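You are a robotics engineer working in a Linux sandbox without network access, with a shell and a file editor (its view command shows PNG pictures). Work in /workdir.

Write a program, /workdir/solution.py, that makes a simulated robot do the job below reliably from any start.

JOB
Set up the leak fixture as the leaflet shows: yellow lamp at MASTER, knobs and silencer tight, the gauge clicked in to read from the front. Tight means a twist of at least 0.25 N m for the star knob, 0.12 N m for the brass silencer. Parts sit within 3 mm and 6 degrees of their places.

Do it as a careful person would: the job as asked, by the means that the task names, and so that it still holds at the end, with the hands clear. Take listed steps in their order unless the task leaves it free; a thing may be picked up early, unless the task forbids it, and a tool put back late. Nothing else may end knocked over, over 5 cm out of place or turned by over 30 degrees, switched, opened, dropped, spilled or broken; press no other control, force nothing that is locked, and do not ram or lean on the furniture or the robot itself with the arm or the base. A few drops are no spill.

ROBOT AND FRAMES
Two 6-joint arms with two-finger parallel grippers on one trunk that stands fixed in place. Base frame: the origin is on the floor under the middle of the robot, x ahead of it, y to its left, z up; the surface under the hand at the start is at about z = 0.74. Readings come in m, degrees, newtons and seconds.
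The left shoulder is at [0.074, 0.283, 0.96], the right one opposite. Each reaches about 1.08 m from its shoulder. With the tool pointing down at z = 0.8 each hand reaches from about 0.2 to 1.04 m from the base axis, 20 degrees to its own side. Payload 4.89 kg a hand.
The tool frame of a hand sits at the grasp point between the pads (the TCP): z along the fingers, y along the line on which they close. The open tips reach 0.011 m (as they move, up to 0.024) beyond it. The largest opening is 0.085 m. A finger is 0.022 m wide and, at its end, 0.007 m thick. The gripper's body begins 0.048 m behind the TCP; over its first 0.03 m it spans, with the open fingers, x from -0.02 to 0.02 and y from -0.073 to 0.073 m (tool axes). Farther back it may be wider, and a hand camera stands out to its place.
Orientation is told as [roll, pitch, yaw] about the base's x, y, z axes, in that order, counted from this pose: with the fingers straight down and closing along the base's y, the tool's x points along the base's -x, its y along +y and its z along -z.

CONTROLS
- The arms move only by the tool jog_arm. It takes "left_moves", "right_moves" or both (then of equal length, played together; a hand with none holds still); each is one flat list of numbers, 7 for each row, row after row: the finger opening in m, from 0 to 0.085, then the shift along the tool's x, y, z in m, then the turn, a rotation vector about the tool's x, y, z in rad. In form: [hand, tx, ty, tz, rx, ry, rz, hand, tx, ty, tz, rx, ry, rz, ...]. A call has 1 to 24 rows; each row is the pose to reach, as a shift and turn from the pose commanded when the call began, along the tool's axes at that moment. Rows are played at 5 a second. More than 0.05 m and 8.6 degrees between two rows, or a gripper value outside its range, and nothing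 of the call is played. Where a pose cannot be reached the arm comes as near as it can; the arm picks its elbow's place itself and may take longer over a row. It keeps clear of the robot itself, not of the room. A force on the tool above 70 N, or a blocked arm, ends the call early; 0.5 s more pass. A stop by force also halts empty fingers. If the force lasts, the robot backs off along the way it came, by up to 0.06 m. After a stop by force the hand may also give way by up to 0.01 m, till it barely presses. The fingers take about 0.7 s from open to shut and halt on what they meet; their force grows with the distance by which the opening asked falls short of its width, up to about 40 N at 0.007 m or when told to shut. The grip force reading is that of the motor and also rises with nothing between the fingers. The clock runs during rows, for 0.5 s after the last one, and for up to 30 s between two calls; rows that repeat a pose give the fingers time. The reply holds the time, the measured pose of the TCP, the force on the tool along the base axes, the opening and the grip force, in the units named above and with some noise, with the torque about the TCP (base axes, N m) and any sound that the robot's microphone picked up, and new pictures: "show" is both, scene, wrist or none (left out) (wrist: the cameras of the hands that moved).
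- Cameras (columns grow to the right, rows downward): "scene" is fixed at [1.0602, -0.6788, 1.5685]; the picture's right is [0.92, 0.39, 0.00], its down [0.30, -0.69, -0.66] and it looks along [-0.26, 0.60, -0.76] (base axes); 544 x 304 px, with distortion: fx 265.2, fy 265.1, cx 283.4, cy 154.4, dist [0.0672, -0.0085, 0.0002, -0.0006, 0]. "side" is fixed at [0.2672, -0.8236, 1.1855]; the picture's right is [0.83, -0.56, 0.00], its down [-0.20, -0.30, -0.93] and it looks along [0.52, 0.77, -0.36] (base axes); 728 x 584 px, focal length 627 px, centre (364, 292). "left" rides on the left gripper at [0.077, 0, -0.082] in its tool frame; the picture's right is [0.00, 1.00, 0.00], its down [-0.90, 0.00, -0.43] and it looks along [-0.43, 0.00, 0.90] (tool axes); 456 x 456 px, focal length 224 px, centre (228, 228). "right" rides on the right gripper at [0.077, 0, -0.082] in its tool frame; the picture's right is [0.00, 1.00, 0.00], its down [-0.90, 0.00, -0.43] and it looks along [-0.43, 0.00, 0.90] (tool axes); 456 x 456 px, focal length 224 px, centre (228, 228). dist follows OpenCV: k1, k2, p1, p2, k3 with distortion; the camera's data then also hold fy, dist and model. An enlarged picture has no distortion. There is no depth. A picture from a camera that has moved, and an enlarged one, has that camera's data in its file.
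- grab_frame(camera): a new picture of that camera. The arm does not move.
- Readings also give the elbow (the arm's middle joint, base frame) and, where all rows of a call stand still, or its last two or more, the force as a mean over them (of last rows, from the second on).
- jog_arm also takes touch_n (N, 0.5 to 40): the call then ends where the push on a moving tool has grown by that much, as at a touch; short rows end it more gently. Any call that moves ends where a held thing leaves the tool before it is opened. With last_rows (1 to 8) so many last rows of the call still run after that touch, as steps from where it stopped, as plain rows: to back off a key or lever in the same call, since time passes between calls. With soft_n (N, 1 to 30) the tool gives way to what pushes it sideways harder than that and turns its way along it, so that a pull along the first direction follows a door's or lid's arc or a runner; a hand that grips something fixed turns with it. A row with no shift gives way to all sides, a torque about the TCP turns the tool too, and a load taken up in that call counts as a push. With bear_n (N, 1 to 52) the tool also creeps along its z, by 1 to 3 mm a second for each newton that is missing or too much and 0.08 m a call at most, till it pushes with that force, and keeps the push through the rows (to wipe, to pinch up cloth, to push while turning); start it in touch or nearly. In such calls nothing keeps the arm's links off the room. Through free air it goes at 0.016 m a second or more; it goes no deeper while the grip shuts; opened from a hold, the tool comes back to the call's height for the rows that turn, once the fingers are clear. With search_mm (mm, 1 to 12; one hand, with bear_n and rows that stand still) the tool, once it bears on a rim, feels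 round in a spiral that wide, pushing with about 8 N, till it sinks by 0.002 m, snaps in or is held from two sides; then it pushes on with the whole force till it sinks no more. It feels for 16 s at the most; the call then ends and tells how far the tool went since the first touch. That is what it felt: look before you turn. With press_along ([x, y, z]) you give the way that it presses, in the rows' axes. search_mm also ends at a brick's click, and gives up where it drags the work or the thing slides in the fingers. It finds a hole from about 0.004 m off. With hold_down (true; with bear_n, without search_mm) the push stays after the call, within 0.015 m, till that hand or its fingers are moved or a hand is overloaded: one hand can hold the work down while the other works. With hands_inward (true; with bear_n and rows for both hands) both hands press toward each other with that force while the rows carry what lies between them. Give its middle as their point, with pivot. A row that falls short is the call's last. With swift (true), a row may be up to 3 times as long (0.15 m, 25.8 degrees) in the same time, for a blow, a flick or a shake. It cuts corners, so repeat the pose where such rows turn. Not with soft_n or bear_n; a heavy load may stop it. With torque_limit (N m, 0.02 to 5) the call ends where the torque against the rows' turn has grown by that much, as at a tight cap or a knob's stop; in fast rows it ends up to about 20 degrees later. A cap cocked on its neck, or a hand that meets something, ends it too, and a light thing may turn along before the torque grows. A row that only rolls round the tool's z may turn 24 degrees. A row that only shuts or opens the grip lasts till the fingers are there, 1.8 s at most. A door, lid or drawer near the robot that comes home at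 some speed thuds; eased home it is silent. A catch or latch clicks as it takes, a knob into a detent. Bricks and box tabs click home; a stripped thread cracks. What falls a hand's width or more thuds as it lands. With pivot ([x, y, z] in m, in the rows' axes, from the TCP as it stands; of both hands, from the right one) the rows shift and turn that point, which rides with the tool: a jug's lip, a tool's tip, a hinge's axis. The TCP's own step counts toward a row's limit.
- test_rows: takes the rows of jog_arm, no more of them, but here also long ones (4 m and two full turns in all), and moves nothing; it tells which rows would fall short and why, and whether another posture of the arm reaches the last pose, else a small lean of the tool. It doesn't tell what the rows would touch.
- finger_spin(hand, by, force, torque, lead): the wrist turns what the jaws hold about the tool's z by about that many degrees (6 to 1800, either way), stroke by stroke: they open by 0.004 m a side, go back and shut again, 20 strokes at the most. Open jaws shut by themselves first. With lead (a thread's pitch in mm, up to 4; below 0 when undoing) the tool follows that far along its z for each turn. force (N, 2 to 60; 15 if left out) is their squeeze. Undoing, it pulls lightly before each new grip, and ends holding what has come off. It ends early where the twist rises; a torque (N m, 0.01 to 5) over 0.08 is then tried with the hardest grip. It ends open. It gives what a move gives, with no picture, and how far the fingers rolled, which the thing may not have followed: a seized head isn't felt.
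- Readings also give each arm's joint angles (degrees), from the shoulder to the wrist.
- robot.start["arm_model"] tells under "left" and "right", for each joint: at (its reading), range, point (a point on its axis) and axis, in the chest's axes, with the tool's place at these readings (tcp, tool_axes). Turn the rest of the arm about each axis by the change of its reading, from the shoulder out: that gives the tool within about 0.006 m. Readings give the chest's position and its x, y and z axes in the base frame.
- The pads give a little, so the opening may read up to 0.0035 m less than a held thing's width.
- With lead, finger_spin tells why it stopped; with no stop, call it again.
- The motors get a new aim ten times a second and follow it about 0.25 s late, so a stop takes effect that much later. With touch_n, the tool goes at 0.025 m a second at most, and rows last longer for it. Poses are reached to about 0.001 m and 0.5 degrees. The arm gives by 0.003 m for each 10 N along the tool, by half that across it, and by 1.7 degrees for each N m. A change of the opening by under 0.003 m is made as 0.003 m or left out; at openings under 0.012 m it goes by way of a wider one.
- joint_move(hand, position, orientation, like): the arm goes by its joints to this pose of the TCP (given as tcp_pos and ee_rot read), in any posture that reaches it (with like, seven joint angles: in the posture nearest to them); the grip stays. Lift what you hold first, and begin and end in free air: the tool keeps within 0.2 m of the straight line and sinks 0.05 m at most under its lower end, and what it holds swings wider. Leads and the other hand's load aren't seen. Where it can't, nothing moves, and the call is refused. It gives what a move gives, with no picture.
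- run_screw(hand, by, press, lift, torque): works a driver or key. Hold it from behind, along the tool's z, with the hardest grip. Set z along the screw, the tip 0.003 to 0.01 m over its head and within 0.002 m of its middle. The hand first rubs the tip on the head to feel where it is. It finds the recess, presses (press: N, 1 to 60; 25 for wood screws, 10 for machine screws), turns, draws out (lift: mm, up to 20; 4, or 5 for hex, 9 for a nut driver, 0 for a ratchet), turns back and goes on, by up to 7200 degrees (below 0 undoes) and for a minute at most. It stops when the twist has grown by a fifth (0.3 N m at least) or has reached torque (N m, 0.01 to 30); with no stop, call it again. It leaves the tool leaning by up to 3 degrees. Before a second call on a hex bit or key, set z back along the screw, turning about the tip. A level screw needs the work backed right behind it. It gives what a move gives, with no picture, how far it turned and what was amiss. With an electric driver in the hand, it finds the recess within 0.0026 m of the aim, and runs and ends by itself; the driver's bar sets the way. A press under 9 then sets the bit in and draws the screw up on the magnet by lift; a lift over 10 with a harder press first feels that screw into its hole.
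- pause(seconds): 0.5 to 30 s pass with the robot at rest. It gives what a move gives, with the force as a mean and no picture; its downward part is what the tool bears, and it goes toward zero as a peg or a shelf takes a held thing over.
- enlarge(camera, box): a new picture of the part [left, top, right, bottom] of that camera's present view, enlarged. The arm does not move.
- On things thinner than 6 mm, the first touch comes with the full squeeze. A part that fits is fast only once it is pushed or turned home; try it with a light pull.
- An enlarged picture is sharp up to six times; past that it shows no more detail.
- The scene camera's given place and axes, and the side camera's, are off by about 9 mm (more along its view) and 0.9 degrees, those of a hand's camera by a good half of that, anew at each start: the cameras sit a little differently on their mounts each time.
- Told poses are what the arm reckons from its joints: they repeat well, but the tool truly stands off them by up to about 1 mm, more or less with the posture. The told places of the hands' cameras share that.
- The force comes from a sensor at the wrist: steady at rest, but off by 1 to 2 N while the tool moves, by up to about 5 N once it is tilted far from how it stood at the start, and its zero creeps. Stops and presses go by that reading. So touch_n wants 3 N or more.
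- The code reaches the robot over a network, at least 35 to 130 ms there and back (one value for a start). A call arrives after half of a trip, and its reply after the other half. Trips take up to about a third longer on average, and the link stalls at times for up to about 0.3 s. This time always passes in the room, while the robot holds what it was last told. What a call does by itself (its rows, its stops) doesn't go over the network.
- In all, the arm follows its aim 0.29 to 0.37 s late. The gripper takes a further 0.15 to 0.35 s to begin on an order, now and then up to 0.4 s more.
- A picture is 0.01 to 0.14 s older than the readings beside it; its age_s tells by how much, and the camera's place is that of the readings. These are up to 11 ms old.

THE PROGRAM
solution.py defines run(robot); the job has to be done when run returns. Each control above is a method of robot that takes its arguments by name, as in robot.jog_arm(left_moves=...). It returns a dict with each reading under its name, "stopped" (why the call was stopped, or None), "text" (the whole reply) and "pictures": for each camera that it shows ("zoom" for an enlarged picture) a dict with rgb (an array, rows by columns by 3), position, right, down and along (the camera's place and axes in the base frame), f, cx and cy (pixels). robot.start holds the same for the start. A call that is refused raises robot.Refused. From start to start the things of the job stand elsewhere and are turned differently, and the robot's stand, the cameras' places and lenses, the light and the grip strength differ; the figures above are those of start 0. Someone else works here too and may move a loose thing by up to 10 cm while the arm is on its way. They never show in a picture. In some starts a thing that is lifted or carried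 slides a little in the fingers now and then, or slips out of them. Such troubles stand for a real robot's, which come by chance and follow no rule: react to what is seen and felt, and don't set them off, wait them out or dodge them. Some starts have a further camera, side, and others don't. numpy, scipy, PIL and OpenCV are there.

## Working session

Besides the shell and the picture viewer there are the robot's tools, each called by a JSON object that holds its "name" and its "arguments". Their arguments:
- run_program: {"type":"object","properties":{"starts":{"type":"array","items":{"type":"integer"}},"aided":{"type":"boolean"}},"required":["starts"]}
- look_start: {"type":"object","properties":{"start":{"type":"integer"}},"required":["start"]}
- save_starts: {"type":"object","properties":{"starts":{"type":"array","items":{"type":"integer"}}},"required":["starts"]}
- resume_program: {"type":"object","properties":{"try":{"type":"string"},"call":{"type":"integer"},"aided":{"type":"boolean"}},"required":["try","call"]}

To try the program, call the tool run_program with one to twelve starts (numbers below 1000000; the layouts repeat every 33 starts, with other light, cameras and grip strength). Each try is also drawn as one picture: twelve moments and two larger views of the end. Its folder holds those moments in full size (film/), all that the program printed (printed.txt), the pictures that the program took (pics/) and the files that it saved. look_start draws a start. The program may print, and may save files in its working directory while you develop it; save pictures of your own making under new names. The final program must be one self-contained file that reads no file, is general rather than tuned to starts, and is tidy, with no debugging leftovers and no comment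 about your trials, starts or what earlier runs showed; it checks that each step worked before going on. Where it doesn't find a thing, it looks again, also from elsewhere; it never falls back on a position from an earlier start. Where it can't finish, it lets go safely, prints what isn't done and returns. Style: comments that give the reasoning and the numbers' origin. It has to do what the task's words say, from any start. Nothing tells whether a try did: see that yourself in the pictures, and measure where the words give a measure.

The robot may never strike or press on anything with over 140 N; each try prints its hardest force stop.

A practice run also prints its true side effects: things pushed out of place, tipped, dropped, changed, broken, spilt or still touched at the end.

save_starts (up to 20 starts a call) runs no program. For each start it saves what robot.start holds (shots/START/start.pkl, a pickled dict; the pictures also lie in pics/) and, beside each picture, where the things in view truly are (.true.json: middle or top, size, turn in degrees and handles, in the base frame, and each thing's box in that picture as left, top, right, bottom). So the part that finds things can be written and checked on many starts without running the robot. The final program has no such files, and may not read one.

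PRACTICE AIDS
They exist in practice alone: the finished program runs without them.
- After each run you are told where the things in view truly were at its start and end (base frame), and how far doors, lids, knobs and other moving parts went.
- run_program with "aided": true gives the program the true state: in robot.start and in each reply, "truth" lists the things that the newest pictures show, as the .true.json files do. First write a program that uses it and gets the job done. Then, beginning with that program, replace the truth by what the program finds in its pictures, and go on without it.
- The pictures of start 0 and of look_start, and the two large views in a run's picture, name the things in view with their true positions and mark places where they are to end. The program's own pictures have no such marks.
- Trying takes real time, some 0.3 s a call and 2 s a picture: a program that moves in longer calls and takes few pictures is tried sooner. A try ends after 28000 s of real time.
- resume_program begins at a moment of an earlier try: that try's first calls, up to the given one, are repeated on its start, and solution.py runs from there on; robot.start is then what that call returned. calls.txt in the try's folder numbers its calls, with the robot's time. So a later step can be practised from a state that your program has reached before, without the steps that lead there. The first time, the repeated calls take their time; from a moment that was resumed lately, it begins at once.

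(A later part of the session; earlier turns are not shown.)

```bash
cd /workdir/dev && cat f_job.py
```

```text
# ---------------------------------------------------------------- the job

Load = namedtuple('Load', 'arm part grip width')  # grip: the hand's pose in the part's frame

# Where a hand looks over its half of the bench (x, y to its own side), 0.3 m above it.
OVERLOOKS = [(0.64, 0.12), (0.82, 0.14), (0.90, 0.42)]
# Where it looks at the plate from all round, to learn how its camera sits (x, y, z in mm on the plate, yaw, tilt).
SIGHTINGS = [(-10, 190, 170, -95, 0), (0, 140, 110, -20, 15), (-10, 60, 130, 85, 0), (0, 40, 100, -10, 20)]


class Job:
    def __init__(self, robot):
        self.arms = [Arm(robot, 'left'), Arm(robot, 'right')]
        self.bench = self.load = None

    # ---- getting to know the bench

    def survey(self):
        views = []
        for arm in self.arms:
            views.append(View(arm.lens, arm))
            arm.grip = WIDE
            arm.move(arm.home, rest=2)
            views.append(arm.picture())
        for arm in self.arms:
            for x, y in OVERLOOKS:
                arm.move(hand_pose((x, y * arm.sign, 1.03), 0), rest=2, step=0.045)
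                views.append(arm.picture())
            self.calibrate(arm, views)
            arm.move(raised(arm.pose, 0.05), arm.home, step=0.045)
        for view in views:
            view.layers.clear()  # they were made before the mounts were known
        self.bench = Bench(views, self.arms[0].plate)
        # The easiest come first, since each thing found is ruled out for those that follow.
        for name in ('bar', 'bell', 'bell', 'ring', 'ring', 'knob', 'knob', 'yellow lamp', 'holder',
                     'black lamp', 'nest', 'nest', 'gauge', 'silencer'):
            pose, score = self.bench.search(views, name)
            note('found', name, pose[:3, 3], score)
            if score > LIKELY:
                self.bench.add(name, pose)

    def calibrate(self, arm, views):
        """Finds the plate and the camera's true mount together, and adds the pictures taken to the views."""
        for lift in (0, 0.04):
            scores, yaws = likeness(views, 'plate', WHOLE_MAP)
            best = np.unravel_index(scores.argmax(), MAP_SIZE)
            guess = shift(*cell_place(*best), PLATE_TOP) @ turn('z', yaws[best])
            for x, y, z, yaw, tilt in SIGHTINGS if scores[best] > 0.2 else []:
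                sighting = hand_pose(np.array([x, y * arm.sign, z]) * MM, yaw * arm.sign, tilt)
                arm.move(raised(guess @ sighting, lift), rest=2, step=0.045)
                views.append(arm.picture())
            share = fit_plate_and_mount(arm, [view for view in views if view.arm is arm], guess)
            note('plate', arm.side, arm.plate[:3, 3], yaw_of(arm.plate), untwist(arm.mount) * 1000, scores[best], share)
            if share > SURE:
                return
            arm.move(hand_pose((0.8, 0.05 * arm.sign, 1.08), 0), rest=2)
            views.append(arm.picture())
        raise Trouble('the plate was not found')

    # ---- getting about

    def travel(self, arm, goal, rest=1):
        """Takes one hand to the goal, once the other is out of the way."""
        for other in self.arms:
            if other is not arm and np.linalg.norm(other.pose[:3, 3] - other.home[:3, 3]) > 0.02:
                self.travel(other, other.home)
        points, part = hand_points(round(max(arm.grip, arm.width), 3), round(arm.width, 3)), None
        if self.load and self.load.arm is arm:
            part = self.load.part
            ends = [disc(KINDS[part.name].width / 2, z) for z in (0, KINDS[part.name].height)]
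            points = np.r_[points, apply(inv(self.load.grip), np.concatenate([Thing(part.name, np.eye(4)).points(), *ends]))]
        poses = route(arm, goal, points, self.bench.heights(part)[-1], low=part is not None)
        stopped = arm.play([arm.within_reach(pose) for pose in poses + [goal] * rest])
        if stopped:
            raise Trouble(stopped)

    def look(self, arm, point, yaw, distance=0.115):
        """Brings the open hand to where its camera sees the point from close by."""
        heading = np.degrees(np.arctan2(point[1] - arm.base[1], point[0] - arm.base[0]))
        heights = self.bench.heights()[-1]
        for towards, back, tilt in product((yaw, heading), (0, 0.04, 0.1, 0.2), (0, 10, 20, 30, 40)):
            pose = hand_pose(point, towards, tilt) @ shift(z=-distance - back)
            points = apply(pose, hand_points(WIDE))
            if arm.reaches(pose) and (points[:, 2] > heights[cells(points)] + 0.01).all():
                break
        arm.grip = WIDE
        self.travel(arm, pose, rest=2)

    def working_arm(self):
        return max(self.arms, key=lambda arm: np.linalg.norm(arm.pose[:3, 3] - arm.home[:3, 3]))

    def nearer_arm(self, point):
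        return self.arms[0 if point[1] > 0 else 1]

    # ---- finding a part

    def inspect(self, arm, part, yaw):
        """Measures a standing part from close by, following it if it has been moved. Tells whether it was found."""
        for _ in range(3):
            expected = part.middle()
            self.look(arm, expected, yaw)
            self.bench.refresh(arm.picture())
            if np.linalg.norm(part.middle() - expected) < 0.03:
                break
        view = arm.close_up(part.middle(), part.radius() + 0.018)
        pose, share = standing_pose(view, part)
        note('inspect', part.name, part.pose[:3, 3], pose[:3, 3], yaw_of(pose), lean_of(pose), share)
        if share > CLEAR:
            part.pose = pose
        return share > CLEAR

    def examine(self, name, point):
        """Measures from two sides a part that may lie in any way. Returns it, or None if it isn't there."""
        arm, views, spots, radius = self.nearer_arm(point), [], [], Thing(name, np.eye(4)).radius()
        for yaw in (50 * arm.sign, -50 * arm.sign):
            self.look(arm, point, yaw, 0.1 + radius)
            spots.append(self.bench.stray(arm.picture(), name, point, 0.06))
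            if spots[-1] is None:
                return None
            views.append(arm.close_up(spots[-1], radius + 0.02))
        pose, share = fallen_pose(views, name, spots)
        part, view = Thing(name, pose), views
        note('examine', name, part.middle(), yaw_of(pose), lean_of(pose), share, spots)
        return part if share > SURE else None

    def hunt(self, name, last_seen):
        """Looks for a part round its last place, and then all over the bench."""
        places = [np.array([x, y, BENCH]) for y in (0.15, 0.45, -0.15, -0.45) for x in (0.88, 0.6)]
        self.bench.mistakes.clear()
        for point in places if last_seen is None else [last_seen, *sorted(places, key=lambda place: np.linalg.norm(place - last_seen))]:
            arm, point = self.nearer_arm(point), np.array([*point[:2], BENCH + 0.025])
            self.look(arm, point, 0, 0.22)
            view = arm.picture()
            self.bench.refresh(view)
            for _ in range(3):
                spot = self.bench.stray(view, name, point, 0.25)
                note('hunt', name, point, spot)
                if spot is None:
                    break
                part = self.examine(name, spot)
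                if part:
                    return self.bench.add(name, part.pose)
                self.bench.mistakes.append(spot)
        raise Trouble('it was not found')

    def find(self, name, place, part):
        """The part, freshly measured. With none given, a loose one of this name: of two, that on the side of its place."""
        parts = [thing for thing in self.bench.things if thing.name == name and thing.loose]
        if not parts:
            return self.hunt(name, None)
        if part not in parts:
            part = max(parts, key=lambda part: part.pose[1, 3] * place[1, 3])
        if lean_of(part.pose) < 30:
            leg = plan(self.bench, part, place, self.arms)
            arm, yaw = (leg.arm, yaw_of(part.pose @ leg.grip)) if leg.cost < np.inf else (self.nearer_arm(part.middle()), 0)
            if self.inspect(arm, part, yaw):
                return part
        self.bench.things.remove(part)
        return self.hunt(name, part.middle())

    # ---- handling a part

    def take(self, part, leg):
        arm = leg.arm
        hover = max(np.ptp(part.points()[:, 2]) + 0.01, 0.03)
        arm.grip = leg.width + GAP
        self.travel(arm, raised(part.pose @ leg.grip, hover), rest=2)
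        # A last look, since someone may have moved it while the hand was on its way.
        view = arm.close_up(part.middle(), part.radius() + 0.01)
        pose, share = slid_on_bench(view, part)
        note('hover', part.name, (pose[:3, 3] - part.pose[:3, 3]) * 1000, yaw_of(pose) - yaw_of(part.pose), share)
        if share < SURE:
            raise Trouble('it is not where it was seen')
        part.pose = pose
        grasp = part.pose @ leg.grip
        arm.settle(raised(grasp, hover))
        if arm.touch(grasp) and arm.pose[2, 3] > grasp[2, 3] + 2 * MM:
            raise Trouble('the fingers met something on the way down')
        arm.set_grip(0)
        if not arm.holds(leg.width):
            raise Trouble('the fingers did not close on it')
        self.load = Load(arm, part, leg.grip, leg.width)
        if arm.touch(raised(arm.pose, 0.018), 12):
            raise Trouble('it does not come loose')
        if not arm.holds(leg.width):
            raise Trouble('it slipped out of the fingers')

    def has_slid(self):
        """Looks whether the part has moved in the fingers, and if so notes how it is held now."""
        arm, part, grip, width = self.load
        if not arm.holds(width):
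            raise Trouble('it slipped out of the fingers')
        part.pose = arm.pose @ inv(grip)
        view = arm.close_up(part.middle(), part.radius() + 0.012)
        pose, share = held_pose(view, part)
        note('in hand', part.name, (Thing(part.name, pose).middle() - part.middle()) * 1000, lean_of(pose), share, apparent_shift(view, part, pose) * 1000)
        if share < SURE or apparent_shift(view, part, pose) < 0.7 * MM + part.radius() / 100:
            return False
        self.load = Load(arm, part, inv(pose) @ arm.pose, width)
        return True

    def carry(self, frame, costs, height):
        """Brings the held part to this height over the frame, turned the easiest way. Returns the hand's pose
        that would set it down there."""
        arm, part = self.load[:2]
        options = costs(Hold(self.load.grip, self.load.width, 0), self.bench.heights(part))
        if options.min() == np.inf:
            raise Trouble('there is no room to set it down')
        frame = frame @ SPUN[options.argmin()]
        for _ in range(3):
            self.travel(arm, raised(frame @ self.load.grip, height + 0.012), rest=2)
            if not self.has_slid():
                break
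        goal = frame @ self.load.grip
        if not arm.reaches(goal, -0.004):
            raise Trouble('it has slid too far')
        arm.settle(raised(goal, height + 0.004))
        return goal

    def let_go(self):
        arm, part, grip, width = self.load
        part.pose, self.load = arm.pose @ inv(grip), None
        arm.set_grip(width + GAP)
        arm.move(raised(arm.pose, 0.045), step=0.02)

    def set_down(self, stop):
        """Leaves the held part on the bench."""
        arm, part = self.load[:2]
        goal = self.carry(stop, lambda hold, maps: hand_costs(arm, stop, hold, maps) + turn_costs(part.name, False), 0.004)
        arm.touch(raised(goal, -6 * MM), 3.5, 0.0015)
        self.let_go()

    def seat(self, place):
        """Puts the held part in its place on the plate."""
        arm, part = self.load[:2]
        name, entry = part.name, KINDS[part.name].entry * MM
        goal = self.carry(arm.plate @ place, lambda hold, maps: seat_costs(arm, name, place, hold, maps) + turn_costs(name, True), entry)
        # The ring is let go at the top of the collar, a thread has yet to be turned in, and the gauge to be clicked in.
        short = THREADS[name].travel if name in THREADS else {'ring': KINDS[name].entry, 'gauge': 3}.get(name, 0)
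        depth = raised(goal, short * MM)

        def is_down():
            note('above its depth', (arm.pose[2, 3] - depth[2, 3]) * 1000)
            return arm.pose[2, 3] < depth[2, 3] + 2.5 * MM

        arm.touch(raised(depth, -5 * MM), 4, 0.002)
        if not is_down() and name != 'ring':
            arm.bear(8)
            if not is_down():
                arm.bear(10, search_mm=4)
        if not is_down():
            raise Trouble('it does not go into its place')
        if name in THREADS:
            self.start_thread()
        if name == 'gauge':
            self.click_in()
        if not arm.holds(self.load.width):
            raise Trouble('it slipped out of the fingers')
        self.let_go()
        part.pose, part.loose = arm.plate @ place, False

    def reach_down(self, arm, goal, opening, past=0.0):
        """Lowers the open fingers round a seated part. Returns how far above the goal they stopped."""
        arm.grip = opening
        self.travel(arm, raised(goal, 0.03))
        arm.settle(raised(goal, 0.03))
        arm.touch(raised(goal, -past), 5, 0.003)
        return arm.pose[2, 3] - goal[2, 3]

    def press_ring(self, arm, ring, place):
        """Pushes the ring flat onto its seat with both finger tips, which clear the collar by 2 mm."""
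        seat = arm.plate @ place
        maps = self.bench.heights(*[thing for thing in self.bench.things if not thing.loose])
        ways = [hold_at((0, 0, 5.5), tilt, 9 * np.sign(tilt), 51.5, tilt / 15) for tilt in (0, 10, 20, 30)]
        costs = np.array([hand_costs(arm, seat, way, maps) for way in ways])
        way, spin = np.unravel_index(costs.argmin(), costs.shape)
        goal = seat @ SPUN[spin] @ ways[way].pose
        if self.reach_down(arm, goal, ways[way].width, 4 * MM) > 1.5 * MM:
            arm.bear(10)
        note('pressed', (arm.pose[2, 3] - goal[2, 3]) * 1000)
        arm.move(raised(arm.pose, 0.03), step=0.02)

    def is_fast(self):
        """Tries the held part with a light pull."""
        arm = self.load.arm
        start = arm.pose
        fast = arm.touch(raised(start, 6 * MM), 5, 0.001)
        note('pull', fast, (arm.pose[2, 3] - start[2, 3]) * 1000)
        if fast:
            arm.move(start, rest=2)
        return fast

    def start_thread(self):
        arm, part, grip, _ = self.load
        pose = arm.pose @ inv(grip)
        arm.play([raised(pose, -0.01 * MM * degrees) @ turn('z', -degrees) @ grip for degrees in range(6, 61, 6)],
                 torque_limit=THREADS[part.name].aim)
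        if not self.is_fast():
            raise Trouble('the thread did not take')

    def click_in(self):
        """The coupler snaps at 20 to 24 N; at 28 N the gauge begins to slide in the fingers."""
        arm = self.load.arm
        for force in (24, 28):
            if 'snap' in arm.bear(force, rows=6):
                return
        if not self.is_fast():
            raise Trouble('it did not click in')

    def tighten(self, part, place, to_go):
        """Turns a started thread home (about to_go degrees), stroke by stroke, and then on to the twist aimed at."""
        pitch, _, aim = THREADS[part.name]
        arm, hold, first, span = plan_turning(self.bench, part, place, self.arms)
        seat = arm.plate @ place
        note('turning', arm.side, 180 - lean_of(hold.pose), first, span)

        def stroke(degrees):
            return raised(seat, max(to_go - degrees, 0) / 360 * pitch * MM) @ turn('z', first - degrees) @ hold.pose

        def turned_by():
            return wrap(first - yaw_of(inv(seat) @ arm.pose @ inv(hold.pose)) - span / 2) + span / 2

        def torque():
            return (arm.moment + np.cross(arm.pose[:3, 3] - seat[:3, 3], arm.force))[2]

        if self.reach_down(arm, stroke(0), hold.width + GAP) > 3 * MM:
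            raise Trouble('the fingers met something on the way down')
        while to_go > -1800:
            # A light grip slips before the thread can come to harm.
            arm.set_grip(hold.width - 5 * MM)
            if not arm.holds(hold.width):
                raise Trouble('the fingers did not close on it')
            swift = to_go - span > 200
            steps = np.linspace(0, span, int(span / (20 if swift else 8)) + 2)[1:]
            stopped = arm.play([stroke(degrees) for degrees in steps], torque_limit=0.6 * aim + 0.05, swift=swift)
            note('stroke', to_go, turned_by(), torque(), stopped)
            arm.set_grip(hold.width + GAP)
            if stopped and turned_by() < span - 6:
                zero = torque()
                arm.set_grip(0)
                for step in range(int((span - turned_by()) / 3)):
                    arm.play([seat @ turn('z', -3) @ inv(seat) @ arm.pose] * 3)
                    note('creep', turned_by(), torque() - zero)
                    if torque() - zero > aim:
                        arm.set_grip(hold.width + GAP)
                        arm.move(raised(arm.pose, 0.045), step=0.02)
                        return
                    if step > 3 and torque() - zero < 0.2 * aim:
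                        break
                arm.set_grip(hold.width + GAP)
            done = turned_by()
            to_go -= done
            arm.play([stroke(degrees) for degrees in np.linspace(done, 0, int(abs(done) / 20) + 2)[1:]] + [stroke(0)], swift=True)
        raise Trouble('it does not get tight')

    def swivel(self, part, place, degrees):
        """Turns the gauge in its coupler, as far as one stroke allows."""
        arm, hold, first, span = plan_turning(self.bench, part, place, self.arms)
        degrees = np.clip(degrees, -span, span)
        poses = [arm.plate @ place @ turn('z', first - span / 2 + degrees * part_way) @ hold.pose
                 for part_way in np.linspace(-0.5, 0.5, int(abs(degrees) / 7) + 2)]
        if self.reach_down(arm, poses[0], hold.width + GAP) > 3 * MM:
            raise Trouble('the fingers met something on the way down')
        arm.set_grip(0)
        arm.play(poses + poses[-1:] * 2)
        arm.set_grip(hold.width + GAP)
        arm.move(raised(arm.pose, 0.045), step=0.02)

    def check(self, part, place):
        """Looks whether the part sits in its place. Returns by how many degrees a gauge is turned wrong."""
        arm, kind = self.working_arm(), KINDS[part.name]
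        part.pose = arm.plate @ place
        self.look(arm, part.middle(), yaw_of(arm.pose), 0.09)
        view = arm.close_up(part.middle(), part.radius() + 0.012)
        pose, share = best_fit(view, part.name, spun(part.pose, kind), (2, 2, 2, 3, 3, 10 * bool(kind.corners)), 0.005)
        off = untwist(inv(part.pose) @ pose)
        dial = yaw_of(inv(part.pose) @ with_dial(view, pose)) if part.name == 'gauge' else 0
        note('check', part.name, off[:3] * 1000, np.degrees(off[3:]), share, dial,
             apparent_shift(view, part, pose @ turn('z', -np.degrees(off[5]))) * 1000)
        return dial

    # ---- the steps

    def make_safe(self):
        """After a trouble: lays down what is still held, and lifts the hands clear."""
        if self.load:
            arm, part, grip, width = self.load
            fast = arm.move(raised(arm.pose, KINDS[part.name].entry * MM + 0.012), step=0.004, touch_n=10)
            part.pose = arm.pose @ inv(grip)
            if not arm.holds(width):
                part.pose, self.load = shift(*part.middle()[:2], BENCH), None
            elif fast:
                self.let_go()
            else:
                spot = self.bench.free_spot(part)[:3, 3] - [*part.middle()[:2], part.pose[2, 3]]
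                self.travel(arm, shift(*spot + 0.02 * UP) @ arm.pose)
                arm.touch(raised(arm.pose, -0.03), 3.5, 0.002)
                self.let_go()
        for arm in self.arms:
            if arm.pose[2, 3] < 0.95:
                arm.set_grip(max(arm.grip, arm.width + GAP))
                arm.move(raised(arm.pose, 0.045), step=0.02)

    def fit(self, name, place):
        part = None
        for _ in range(6):
            try:
                while part is None or part.loose:
                    part = self.find(name, place, part)
                    leg = plan(self.bench, part, place, self.arms)
                    if leg.cost == np.inf:
                        raise Trouble('there is no room to grip it')
                    note('leg', leg.cost, leg.arm.side, yaw_of(part.pose @ leg.grip), 180 - lean_of(part.pose @ leg.grip), leg.stop is not None)
                    self.take(part, leg)
                    if leg.stop is None:
                        self.seat(place)
                    else:
                        self.set_down(leg.stop)
                if name == 'ring':
                    self.press_ring(self.working_arm(), part, place)
                if name in THREADS:
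                    self.tighten(part, place, THREADS[name].travel / THREADS[name].pitch * 360 - 60)
                for _ in range(4):
                    askew = self.check(part, place)
                    if abs(askew) < 2.5:
                        return part
                    self.swivel(part, place, -askew)
            except Trouble as trouble:
                print(f'{name}: {trouble}')
                self.make_safe()
        raise Trouble(f'the {name} could not be fitted')


def run(robot):
    job, to_do = Job(robot), list(STEPS)
    try:
        job.survey()
        while to_do:
            name, y, z = to_do[0]
            note('=====', name, y)
            job.fit(name, shift(0, y * MM, z * MM) @ turn('z', 90 if name == 'bar' else 0))
            to_do.pop(0)
        for arm in job.arms:
            job.travel(arm, arm.home)
        print('The fixture is set up.')
    except (Trouble, robot.Refused) as trouble:
        print(f'Stopped: {trouble}. Not done:', ', '.join(name for name, _, _ in to_do))
```

```bash
cd /workdir && cat dev/odd dev/ed.py; grep -h "pressed\|above its\|pull " runs/01[67]_start*/printed.txt | awk '{print $2,$3,$4,$5}' | sort | uniq -c | sort -k2 | head -100 | column -c 200; dev/odd runs/017_start4; grep -h " check " runs/01[67]_start*/printed.txt | cut -c1-170
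```

```text
#!/bin/bash
# the unusual lines of runs
for r in "$@"; do echo "#### $r"; python3 - $r <<'P'
import sys,re
for l in open(sys.argv[1]+'/printed.txt'):
    l=l.rstrip(); w=l.split()
    show=False
    if not l.startswith(('[','   [','STATE')): show=True
    if re.search(r'\] (moved|hunt|holds|plate|turning|creep|pull False)',l): show=True
    if 'heard=' in l and 'heard=None' not in l and 'heard=snap' not in l: show=True
    if l.startswith('   [') and not re.search('changed by as much|stop= heard|torque grew',l): show=True
    m=re.search(r'\] in hand .*\] ([\d.]+) ([\d.]+) ([\d.]+) ',l)
    if m and (float(m[2])<.45 or float(m[3])>1.5) and ' ring ' not in l: show=True
    m=re.search(r'truth-believed \[(.*)\] yaw \S+ tilt (\d+)',l)
    if m and ' inspect ' not in l and (max(abs(float(x)) for x in m[1].split())>2.6 or int(m[2])>2) and ' ring ' not in l: show=True
    if m and ' inspect ' in l and (max(abs(float(x)) for x in m[1].split())>12 or int(m[2])>2): show=True
    m=re.search(r'\] (inspect|hover) .* ([\d.]+) (\||$)',l)
    if m and float(m[2])<.65: show=True
    m=re.search(r'\] check .*\] ([\d.]+) (\S+) ([\d.]+)',l)
    if m and (float(m[1])<.6 or float(m[3])>2): show=True
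    m=re.search(r'\] pressed (\S+)',l)
    if m and abs(float(m[1]))>1.5: show=True
    if re.search(r'\] leg .* True',l): show=True
    if show: print(l[:200])
P
done
def sub(f,a,b):
    s=open(f).read(); assert s.count(a)==1,(f,s.count(a),a); open(f,'w').write(s.replace(a,b))
def between(f,a,b,new):
    s=open(f).read(); i=s.index(a); j=s.index(b,i) if b else len(s); open(f,'w').write(s[:i]+new+s[j:])
#### runs/017_start4
[31.6] plate left [0.8904 0.0507 0.7615] 0.06 [-4.2  0.7 -8.7 -6.5  0.7 -2.8] 1.26 0.67
[61.9] plate right [0.8903 0.0495 0.762 ] -0.01 [  0.   -3.7   2.4  -3.7 -10.6   2.3] 1.34 0.69
   [164.5] left p=[ 737.1 -245.8  802.7] w=0.0 gf=33.7 F=[ 0.8  0.6 -0.7] M=[-0.1   0.02 -0.07] stop=stopped in row 3 (left hand): the held thing left the tool; the commanded pose is now the  heard=No
[164.5] holds 0.00 5.00 33.70
ring: it slipped out of the fingers
[166.7] holds 0.00 5.00 33.50
   [366.9] left p=[853.8 458.1 879.2] w=2.4 gf=1.3 F=[ 0.4  0.6 -0.5] M=[-0.09  0.04  0.  ] stop=stopped in row 8 (left hand): the held thing left the tool; the commanded pose is now the  heard=thud
bell: stopped in row 8 (left hand): the held thing left the tool; the commanded pose is now the measured one
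[369.7] holds 0.00 58.00 34.00
[376.6] moved bell [0.8536 0.4584 0.74  ] [0.836 0.546 0.74 ] 0.00 1.04
[469.0] in hand bar [-0.  -1.4 -5.5] 0.93 0.52 3.81 | truth-believed [ 0.2 -0.4 -3.9] yaw -89.0 tilt 0
   [485.7] left p=[890.3  51.6 845.9] w=28.1 gf=42.1 F=[-2.47 -1.74  4.47] M=[-0.11  0.02  0.06] stop=stopped in row 4 (left hand): it sank and bears again, or is held from two sides; the comm heard=N
[502.9] leg 12.20 right 5.90 0.00 True
[571.6] check knob [-0.8 -0.5  6.8] [-0.   0.4 -6. ] 0.89 0 3.39 | truth-believed [-0.2 -0.7  6.5] yaw -96.0 tilt 0
   [598.4] right p=[ 850.5 -165.3  884.8] w=0.0 gf=34.3 F=[-0.3 -0.6  0.4] M=[ 0.08 -0.03  0.01] stop=stopped in row 10 (right hand): the held thing left the tool; the commanded pose is now th heard=t
knob: stopped in row 10 (right hand): the held thing left the tool; the commanded pose is now the measured one
[600.4] holds 0.00 37.00 34.00
[608.1] moved knob [ 0.8512 -0.1649  0.74  ] [ 0.82  -0.238  0.74 ] 0.00 1.03
[644.0] check knob [-0.4  0.6  6.4] [0.1 0.3 6.2] 0.95 0 4.05 | truth-believed [-0.3  0.5  6. ] yaw -84.0 tilt 0
[732.0] leg 13.21 left 113.17 0.00 True
[812.0] check silencer [ 0.9  0.2 -0.4] [-3.2  1.6 44.8] 0.73 0 2.32 | truth-believed [-0.3  0.5  4. ] yaw 167.0 tilt 0
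The fixture is set up.
[112.8] check nest [-0.3 -0.7 -1.4] [ 0.9  0.7 -0. ] 0.98 0 0.99 | truth-believed [ 1.3  1.9 -1. ] yaw -20.0 tilt 0
[155.1] check nest [ 0.6567  0.6669 -1.2362] [ 1.9 -1.6  0. ] 1.00 0 1.04 | truth-believed [-0.1 -0.1 -1.3] yaw -177.0 tilt 0
[200.7] check ring [ 1.1832 -0.432  -1.0905] [-0.2  0.6 -0. ] 0.77 0 1.30 | truth-believed [ 0.9 -1.1 -1. ] yaw -47.0 tilt 0
[244.7] check ring [ 0.7108  1.112  -1.2224] [ 0.1  0.6 -0. ] 0.76 0 1.02 | truth-believed [ 0.   0.9 -1. ] yaw -38.0 tilt 0
[273.0] check yellow lamp [ 0.3 -0.6 -0.9] [-0.2  0.3  0. ] 0.71 0 1.01 | truth-believed [ 0.  -1.1 -0.5] yaw -155.0 tilt 0
[302.0] check black lamp [-0.1 -0.3  0.6] [-0.7  1.1 -0. ] 0.64 0 0.65 | truth-believed [-0.1 -0.1 -0.5] yaw -84.0 tilt 0
[335.0] check bell [-0.3 -0.3 -1.1] [0.1 0.  0. ] 0.95 0 1.07 | truth-believed [-1.  -0.1 -0.5] yaw 73.0 tilt 0
[367.4] check bell [ 0.8583  0.488  -1.1976] [ 0.1 -0.1 -0. ] 0.93 0 0.57 | truth-believed [-0.1 -0.1 -0.5] yaw 90.0 tilt 0
[412.5] check bar [-0.9 -0.5  0.4] [ 0.1 -0.3  0.1] 0.75 0 1.30 | truth-believed [-0.  -0.1 -0.5] yaw -90.0 tilt 0
[587.2] check knob [-0.3  0.1  0.4] [-0.6  1.5 -4.5] 0.90 0 0.76 | truth-believed [ 1.3  1.9 -0.3] yaw 86.0 tilt 0
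[735.9] check knob [-0.4 -0.4  0.1] [  0.3   0.5 -19.2] 0.91 0 0.58 | truth-believed [-0.2 -0.1 -0.5] yaw 71.0 tilt 0
[828.5] check gauge [-0.6561 -1.0558 -1.2808] [-0.2  0.3  0. ] 0.98 1.00 0.70 | truth-believed [ 1.4  1.9 -0.3] yaw -90.0 tilt 0
[994.3] check silencer [-0.9 -0.9 -2. ] [ 0.   0.2 32.3] 0.83 0 1.30 | truth-believed [-0.3 -0.1 -0.5] yaw -27.0 tilt 0
[102.0] check nest [-0.1  0.2 -1. ] [0.2 1.2 0. ] 0.98 0 1.07 | truth-believed [-0.3 -0.8 -1.3] yaw 70.0 tilt 0
[155.4] check nest [ 0.4199 -0.0875 -0.9764] [-0.3  1.1  0. ] 0.98 0 0.70 | truth-believed [ 0.   0.1 -1.1] yaw -27.0 tilt 0
[198.9] check ring [ 1.4  0.2 -0.5] [ 0.4 -0.2 -0. ] 0.78 0 1.22 | truth-believed [ 1.   0.1 -0.9] yaw -128.0 tilt 0
[124.0] check nest [ 0.3 -0.2 -1. ] [0.6 0.7 0. ] 0.98 0 0.65 | truth-believed [-0.1  0.3 -1.1] yaw 118.0 tilt 0
[166.7] check nest [0.4 0.8 0.6] [ 1.8 -2.2  0. ] 1.00 0 1.51 | truth-believed [-0.1  0.8 -0.4] yaw -36.0 tilt 0
[211.3] check ring [-0.4  1.1  0.5] [-0.2  0.3  0. ] 0.77 0 1.29 | truth-believed [-0.1  0.8 -0.1] yaw -43.0 tilt 0
[265.5] check ring [-0.3 -1.4 -1. ] [-0.4 -0.5 -0. ] 0.76 0 1.51 | truth-believed [-1.1 -0.7 -0.8] yaw -86.0 tilt 0
[306.8] check yellow lamp [-0.1 -0.2  1.1] [-0.6  0.  -0. ] 0.75 0 0.73 | truth-believed [-0.2 -0.2  0.4] yaw 62.0 tilt 0
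[338.5] check black lamp [-1.7 -0.4  2. ] [-0.1  1.2  0. ] 0.64 0 1.14 | truth-believed [-0.1 -0.2  0.4] yaw -72.0 tilt 0
[379.4] check bell [ 0.4  0.5 -0.5] [ 0.1 -0.3  0. ] 0.96 0 0.70 | truth-believed [-0.1  1.3 -0.3] yaw 85.0 tilt 0
[413.7] check bell [ 1.5 -0.9 -0.5] [-0.  -0.2 -0. ] 0.98 0 0.94 | truth-believed [ 0.9  0.3 -0.3] yaw 141.0 tilt 0
[468.6] check bar [ 0.8 -0.6  0.8] [-0.5  0.  -0. ] 0.88 0 1.44 | truth-believed [0.9 1.8 0.4] yaw -90.0 tilt 0
[506.7] check knob [-0.6  0.6  6.8] [-0.4  0.6 17.1] 0.90 0 5.12 | truth-believed [-0.3  0.8  6.4] yaw -73.0 tilt 0
[543.6] check knob [-0.1  0.8  7.1] [-0.5  0.3 19. ] 0.89 0 3.63 | truth-believed [0.1 0.8 6.4] yaw -131.0 tilt 0
[587.8] check gauge [ 0.4 -0.7 -0.6] [-0.4 -0.3  0. ] 0.97 -0.00 0.32 | truth-believed [-0.2  0.3 -0.3] yaw -90.0 tilt 0
[107.9] check nest [ 0.2  0.5 -0.4] [ 0.9  0.6 -0. ] 0.98 0 0.83 | truth-believed [-0.5  0.6 -1.1] yaw -38.0 tilt 0
[146.6] check nest [ 0.5  0.8 -0.7] [ 2.2 -1.7  0. ] 0.98 0 1.01 | truth-believed [ 0.   0.5 -1.2] yaw 81.0 tilt 0
[190.3] check ring [ 0.3  0.9 -0.5] [ 0.3  0.6 -0. ] 0.76 0 0.84 | truth-believed [ 0.   0.5 -0.9] yaw -32.0 tilt 0
[231.7] check ring [ 0.9  0.4 -0.4] [ 0.3 -0.2 -0. ] 0.77 0 0.75 | truth-believed [ 1.  -0.5 -0.9] yaw -37.0 tilt 0
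[260.9] check yellow lamp [-1.1  0.  -0.2] [-0.2  0.5 -0. ] 0.73 0 1.13 | truth-believed [-1.  -0.5 -0.4] yaw 21.0 tilt 0
[289.6] check black lamp [-1.1 -0.7  0.6] [0.1 1.3 0. ] 0.59 0 1.15 | truth-believed [ 0.  -0.5 -0.4] yaw 178.0 tilt 0
[328.7] check bell [ 0.7  0.  -0.2] [ 0.1 -0.3 -0. ] 0.96 0 0.39 | truth-believed [-0.5 -0.4 -0.3] yaw -139.0 tilt 0
[368.0] check bell [-1.1 -0.3 -0.5] [-1.7  2.7 -0. ] 0.78 0 1.06 | truth-believed [-1.  -0.5 -0.4] yaw 141.0 tilt 0
[402.5] check bar [ 0.2  0.6 -0.1] [ 0.1 -0.   0. ] 0.90 0 0.71 | truth-believed [ 0.   0.5 -0.4] yaw 90.0 tilt 0
[438.8] check knob [0.5 0.  5.1] [ 0.1 -0.   0.6] 0.92 0 4.39 | truth-believed [ 0.1 -0.5  5.6] yaw -89.0 tilt 0
[473.7] check knob [ 0.1 -0.1  5.5] [ 0.  -0.2 30. ] 0.93 0 3.03 | truth-believed [-0.  -0.5  5.6] yaw -120.0 tilt 0
[524.4] check gauge [ 0.1 -0.8 -0.1] [-0.3 -0.1  0. ] 0.96 1.00 0.60 | truth-believed [-0.7 -0.4 -0.3] yaw -90.0 tilt 0
[594.8] check silencer [-0.1  0.3  2.3] [-0.9  0.6 40.7] 0.76 0 1.82 | truth-believed [-0.  -0.5  3.6] yaw -78.0 tilt 0
[109.5] check nest [-0.2  0.2 -0.9] [0.3 1.3 0. ] 0.98 0 1.13 | truth-believed [-0.5 -0.8 -1.3] yaw 70.0 tilt 0
[151.3] check nest [ 0.3 -0.4 -1.3] [-0.5  1.   0. ] 0.98 0 1.14 | truth-believed [-0.   0.1 -1. ] yaw -19.0 tilt 0
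[195.2] check ring [ 0.9  0.4 -0.9] [ 0.6 -0.2 -0. ] 0.76 0 0.69 | truth-believed [-0.   0.1 -0.8] yaw -115.0 tilt 0
[238.3] check ring [ 0.9  0.9 -1.2] [ 0.5 -0.6 -0. ] 0.67 0 0.68 | truth-believed [-0.1  0.1 -0.8] yaw -117.0 tilt 0
[279.3] check yellow lamp [-1.2 -0.3 -0.7] [-0.3  0.  -0. ] 0.72 0 1.42 | truth-believed [-1.5  0.2 -0.5] yaw -17.0 tilt 0
[318.5] check black lamp [-0.1 -0.5  0.5] [-0.6  0.6  0. ] 0.70 0 0.45 | truth-believed [-0.   0.1 -0.3] yaw -31.0 tilt 0
[358.2] check bell [-0.1 -0.  -0.6] [ 0.2 -0.2 -0. ] 0.96 0 0.56 | truth-believed [-0.5  0.2 -0.5] yaw -177.0 tilt 0
[390.9] check bell [-0.3 -0.3 -0.6] [ 0.2 -0.1 -0. ] 0.96 0 0.69 | truth-believed [-0.7 -0.8 -0.5] yaw 67.0 tilt 0
[459.7] check bar [ 0.8 -1.6 -1.3] [2.7 0.  0. ] 0.78 0 2.15 | truth-believed [ 1.   0.1 -0.3] yaw 90.0 tilt 0
[532.1] check knob [-1.1  0.2  6.3] [ 0.5  0.4 54.8] 0.93 0 3.80 | truth-believed [-0.3 -0.8  5.5] yaw -95.0 tilt 0
[575.6] check knob [-0.3 -0.2  5.8] [-0.3  0.4 11.2] 0.90 0 3.78 | truth-believed [-0.   0.1  5.7] yaw -79.0 tilt 0
[638.9] check gauge [-0.1 -1.4 -0.4] [-0.4 -0.3 -0. ] 0.85 1.00 1.12 | truth-believed [-0.2 -0.8 -0.5] yaw -89.0 tilt 0
[709.6] check silencer [0.5 0.4 1.5] [-1.   1.7 11.4] 0.74 0 2.57 | truth-believed [0.  0.1 3.7] yaw -109.0 tilt 0
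[112.4] check nest [ 0.4 -0.4 -0.3] [-1.6 -1.7 -0. ] 1.00 0 0.98 | truth-believed [-0.3 -0.7 -0.3] yaw 57.0 tilt 0
[146.6] check nest [-0.4 -0.5 -0.5] [0.6 0.9 0. ] 0.99 0 0.88 | truth-believed [-0.4 -0.7 -0.3] yaw 147.0 tilt 0
[233.3] check ring [ 0.  -1.4 -1. ] [-0.1 -0.4 -0. ] 0.77 0 1.34 | truth-believed [-0.4 -0.7 -0. ] yaw -62.0 tilt 0
[279.9] check ring [-0.1 -0.2 -0.5] [ 0.3  0.4 -0. ] 0.78 0 0.39 | truth-believed [-0.3 -0.7 -0. ] yaw -58.0 tilt 0
[313.4] check yellow lamp [ 0.8 -0.3 -0.5] [-0.9 -0.7  0. ] 0.75 0 0.69 | truth-believed [0.7 0.3 0.5] yaw -92.0 tilt 0
[344.6] check black lamp [ 0.  -0.3  0.3] [0.1 0.3 0. ] 0.68 0 0.48 | truth-believed [ 0.6 -0.7  0.5] yaw -87.0 tilt 0
[410.8] check bell [ 0.3  0.4 -1.1] [ 0.3 -0.7 -0. ] 0.84 0 0.86 | truth-believed [-0.3  0.3  0.5] yaw -70.0 tilt 0
[442.5] check bell [ 0.9  0.3 -0.7] [ 0.3 -0.6 -0. ] 0.95 0 0.59 | truth-believed [-0.4  0.3  0.5] yaw 166.0 tilt 0
[492.4] check bar [-0.5  0.1 -1. ] [0.6 0.6 0. ] 0.72 0 0.74 | truth-believed [-0.4 -0.7  0.5] yaw -90.0 tilt 0
[571.6] check knob [-0.8 -0.5  6.8] [-0.   0.4 -6. ] 0.89 0 3.39 | truth-believed [-0.2 -0.7  6.5] yaw -96.0 tilt 0
[644.0] check knob [-0.4  0.6  6.4] [0.1 0.3 6.2] 0.95 0 4.05 | truth-believed [-0.3  0.5  6. ] yaw -84.0 tilt 0
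[689.0] check gauge [-0.  -1.  -0.1] [-0.5 -0.4 -0. ] 0.97 7.00 0.82 | truth-believed [-0.2 -0.7  0.5] yaw -83.0 tilt 0
[709.8] check gauge [-0.  -0.9 -0.2] [-0.7 -0.1 -0. ] 0.96 3.00 0.58 | truth-believed [-0.2 -0.7  0.5] yaw -88.0 tilt 0
[726.8] check gauge [-0.3 -0.9 -0.2] [-0.6 -0.2 -0. ] 0.97 -0.00 0.67 | truth-believed [-0.2 -0.7  0.5] yaw -91.0 tilt 0
[812.0] check silencer [ 0.9  0.2 -0.4] [-3.2  1.6 44.8] 0.73 0 2.32 | truth-believed [-0.3  0.5  4. ] yaw 167.0 tilt 0bash: column: command not found
```

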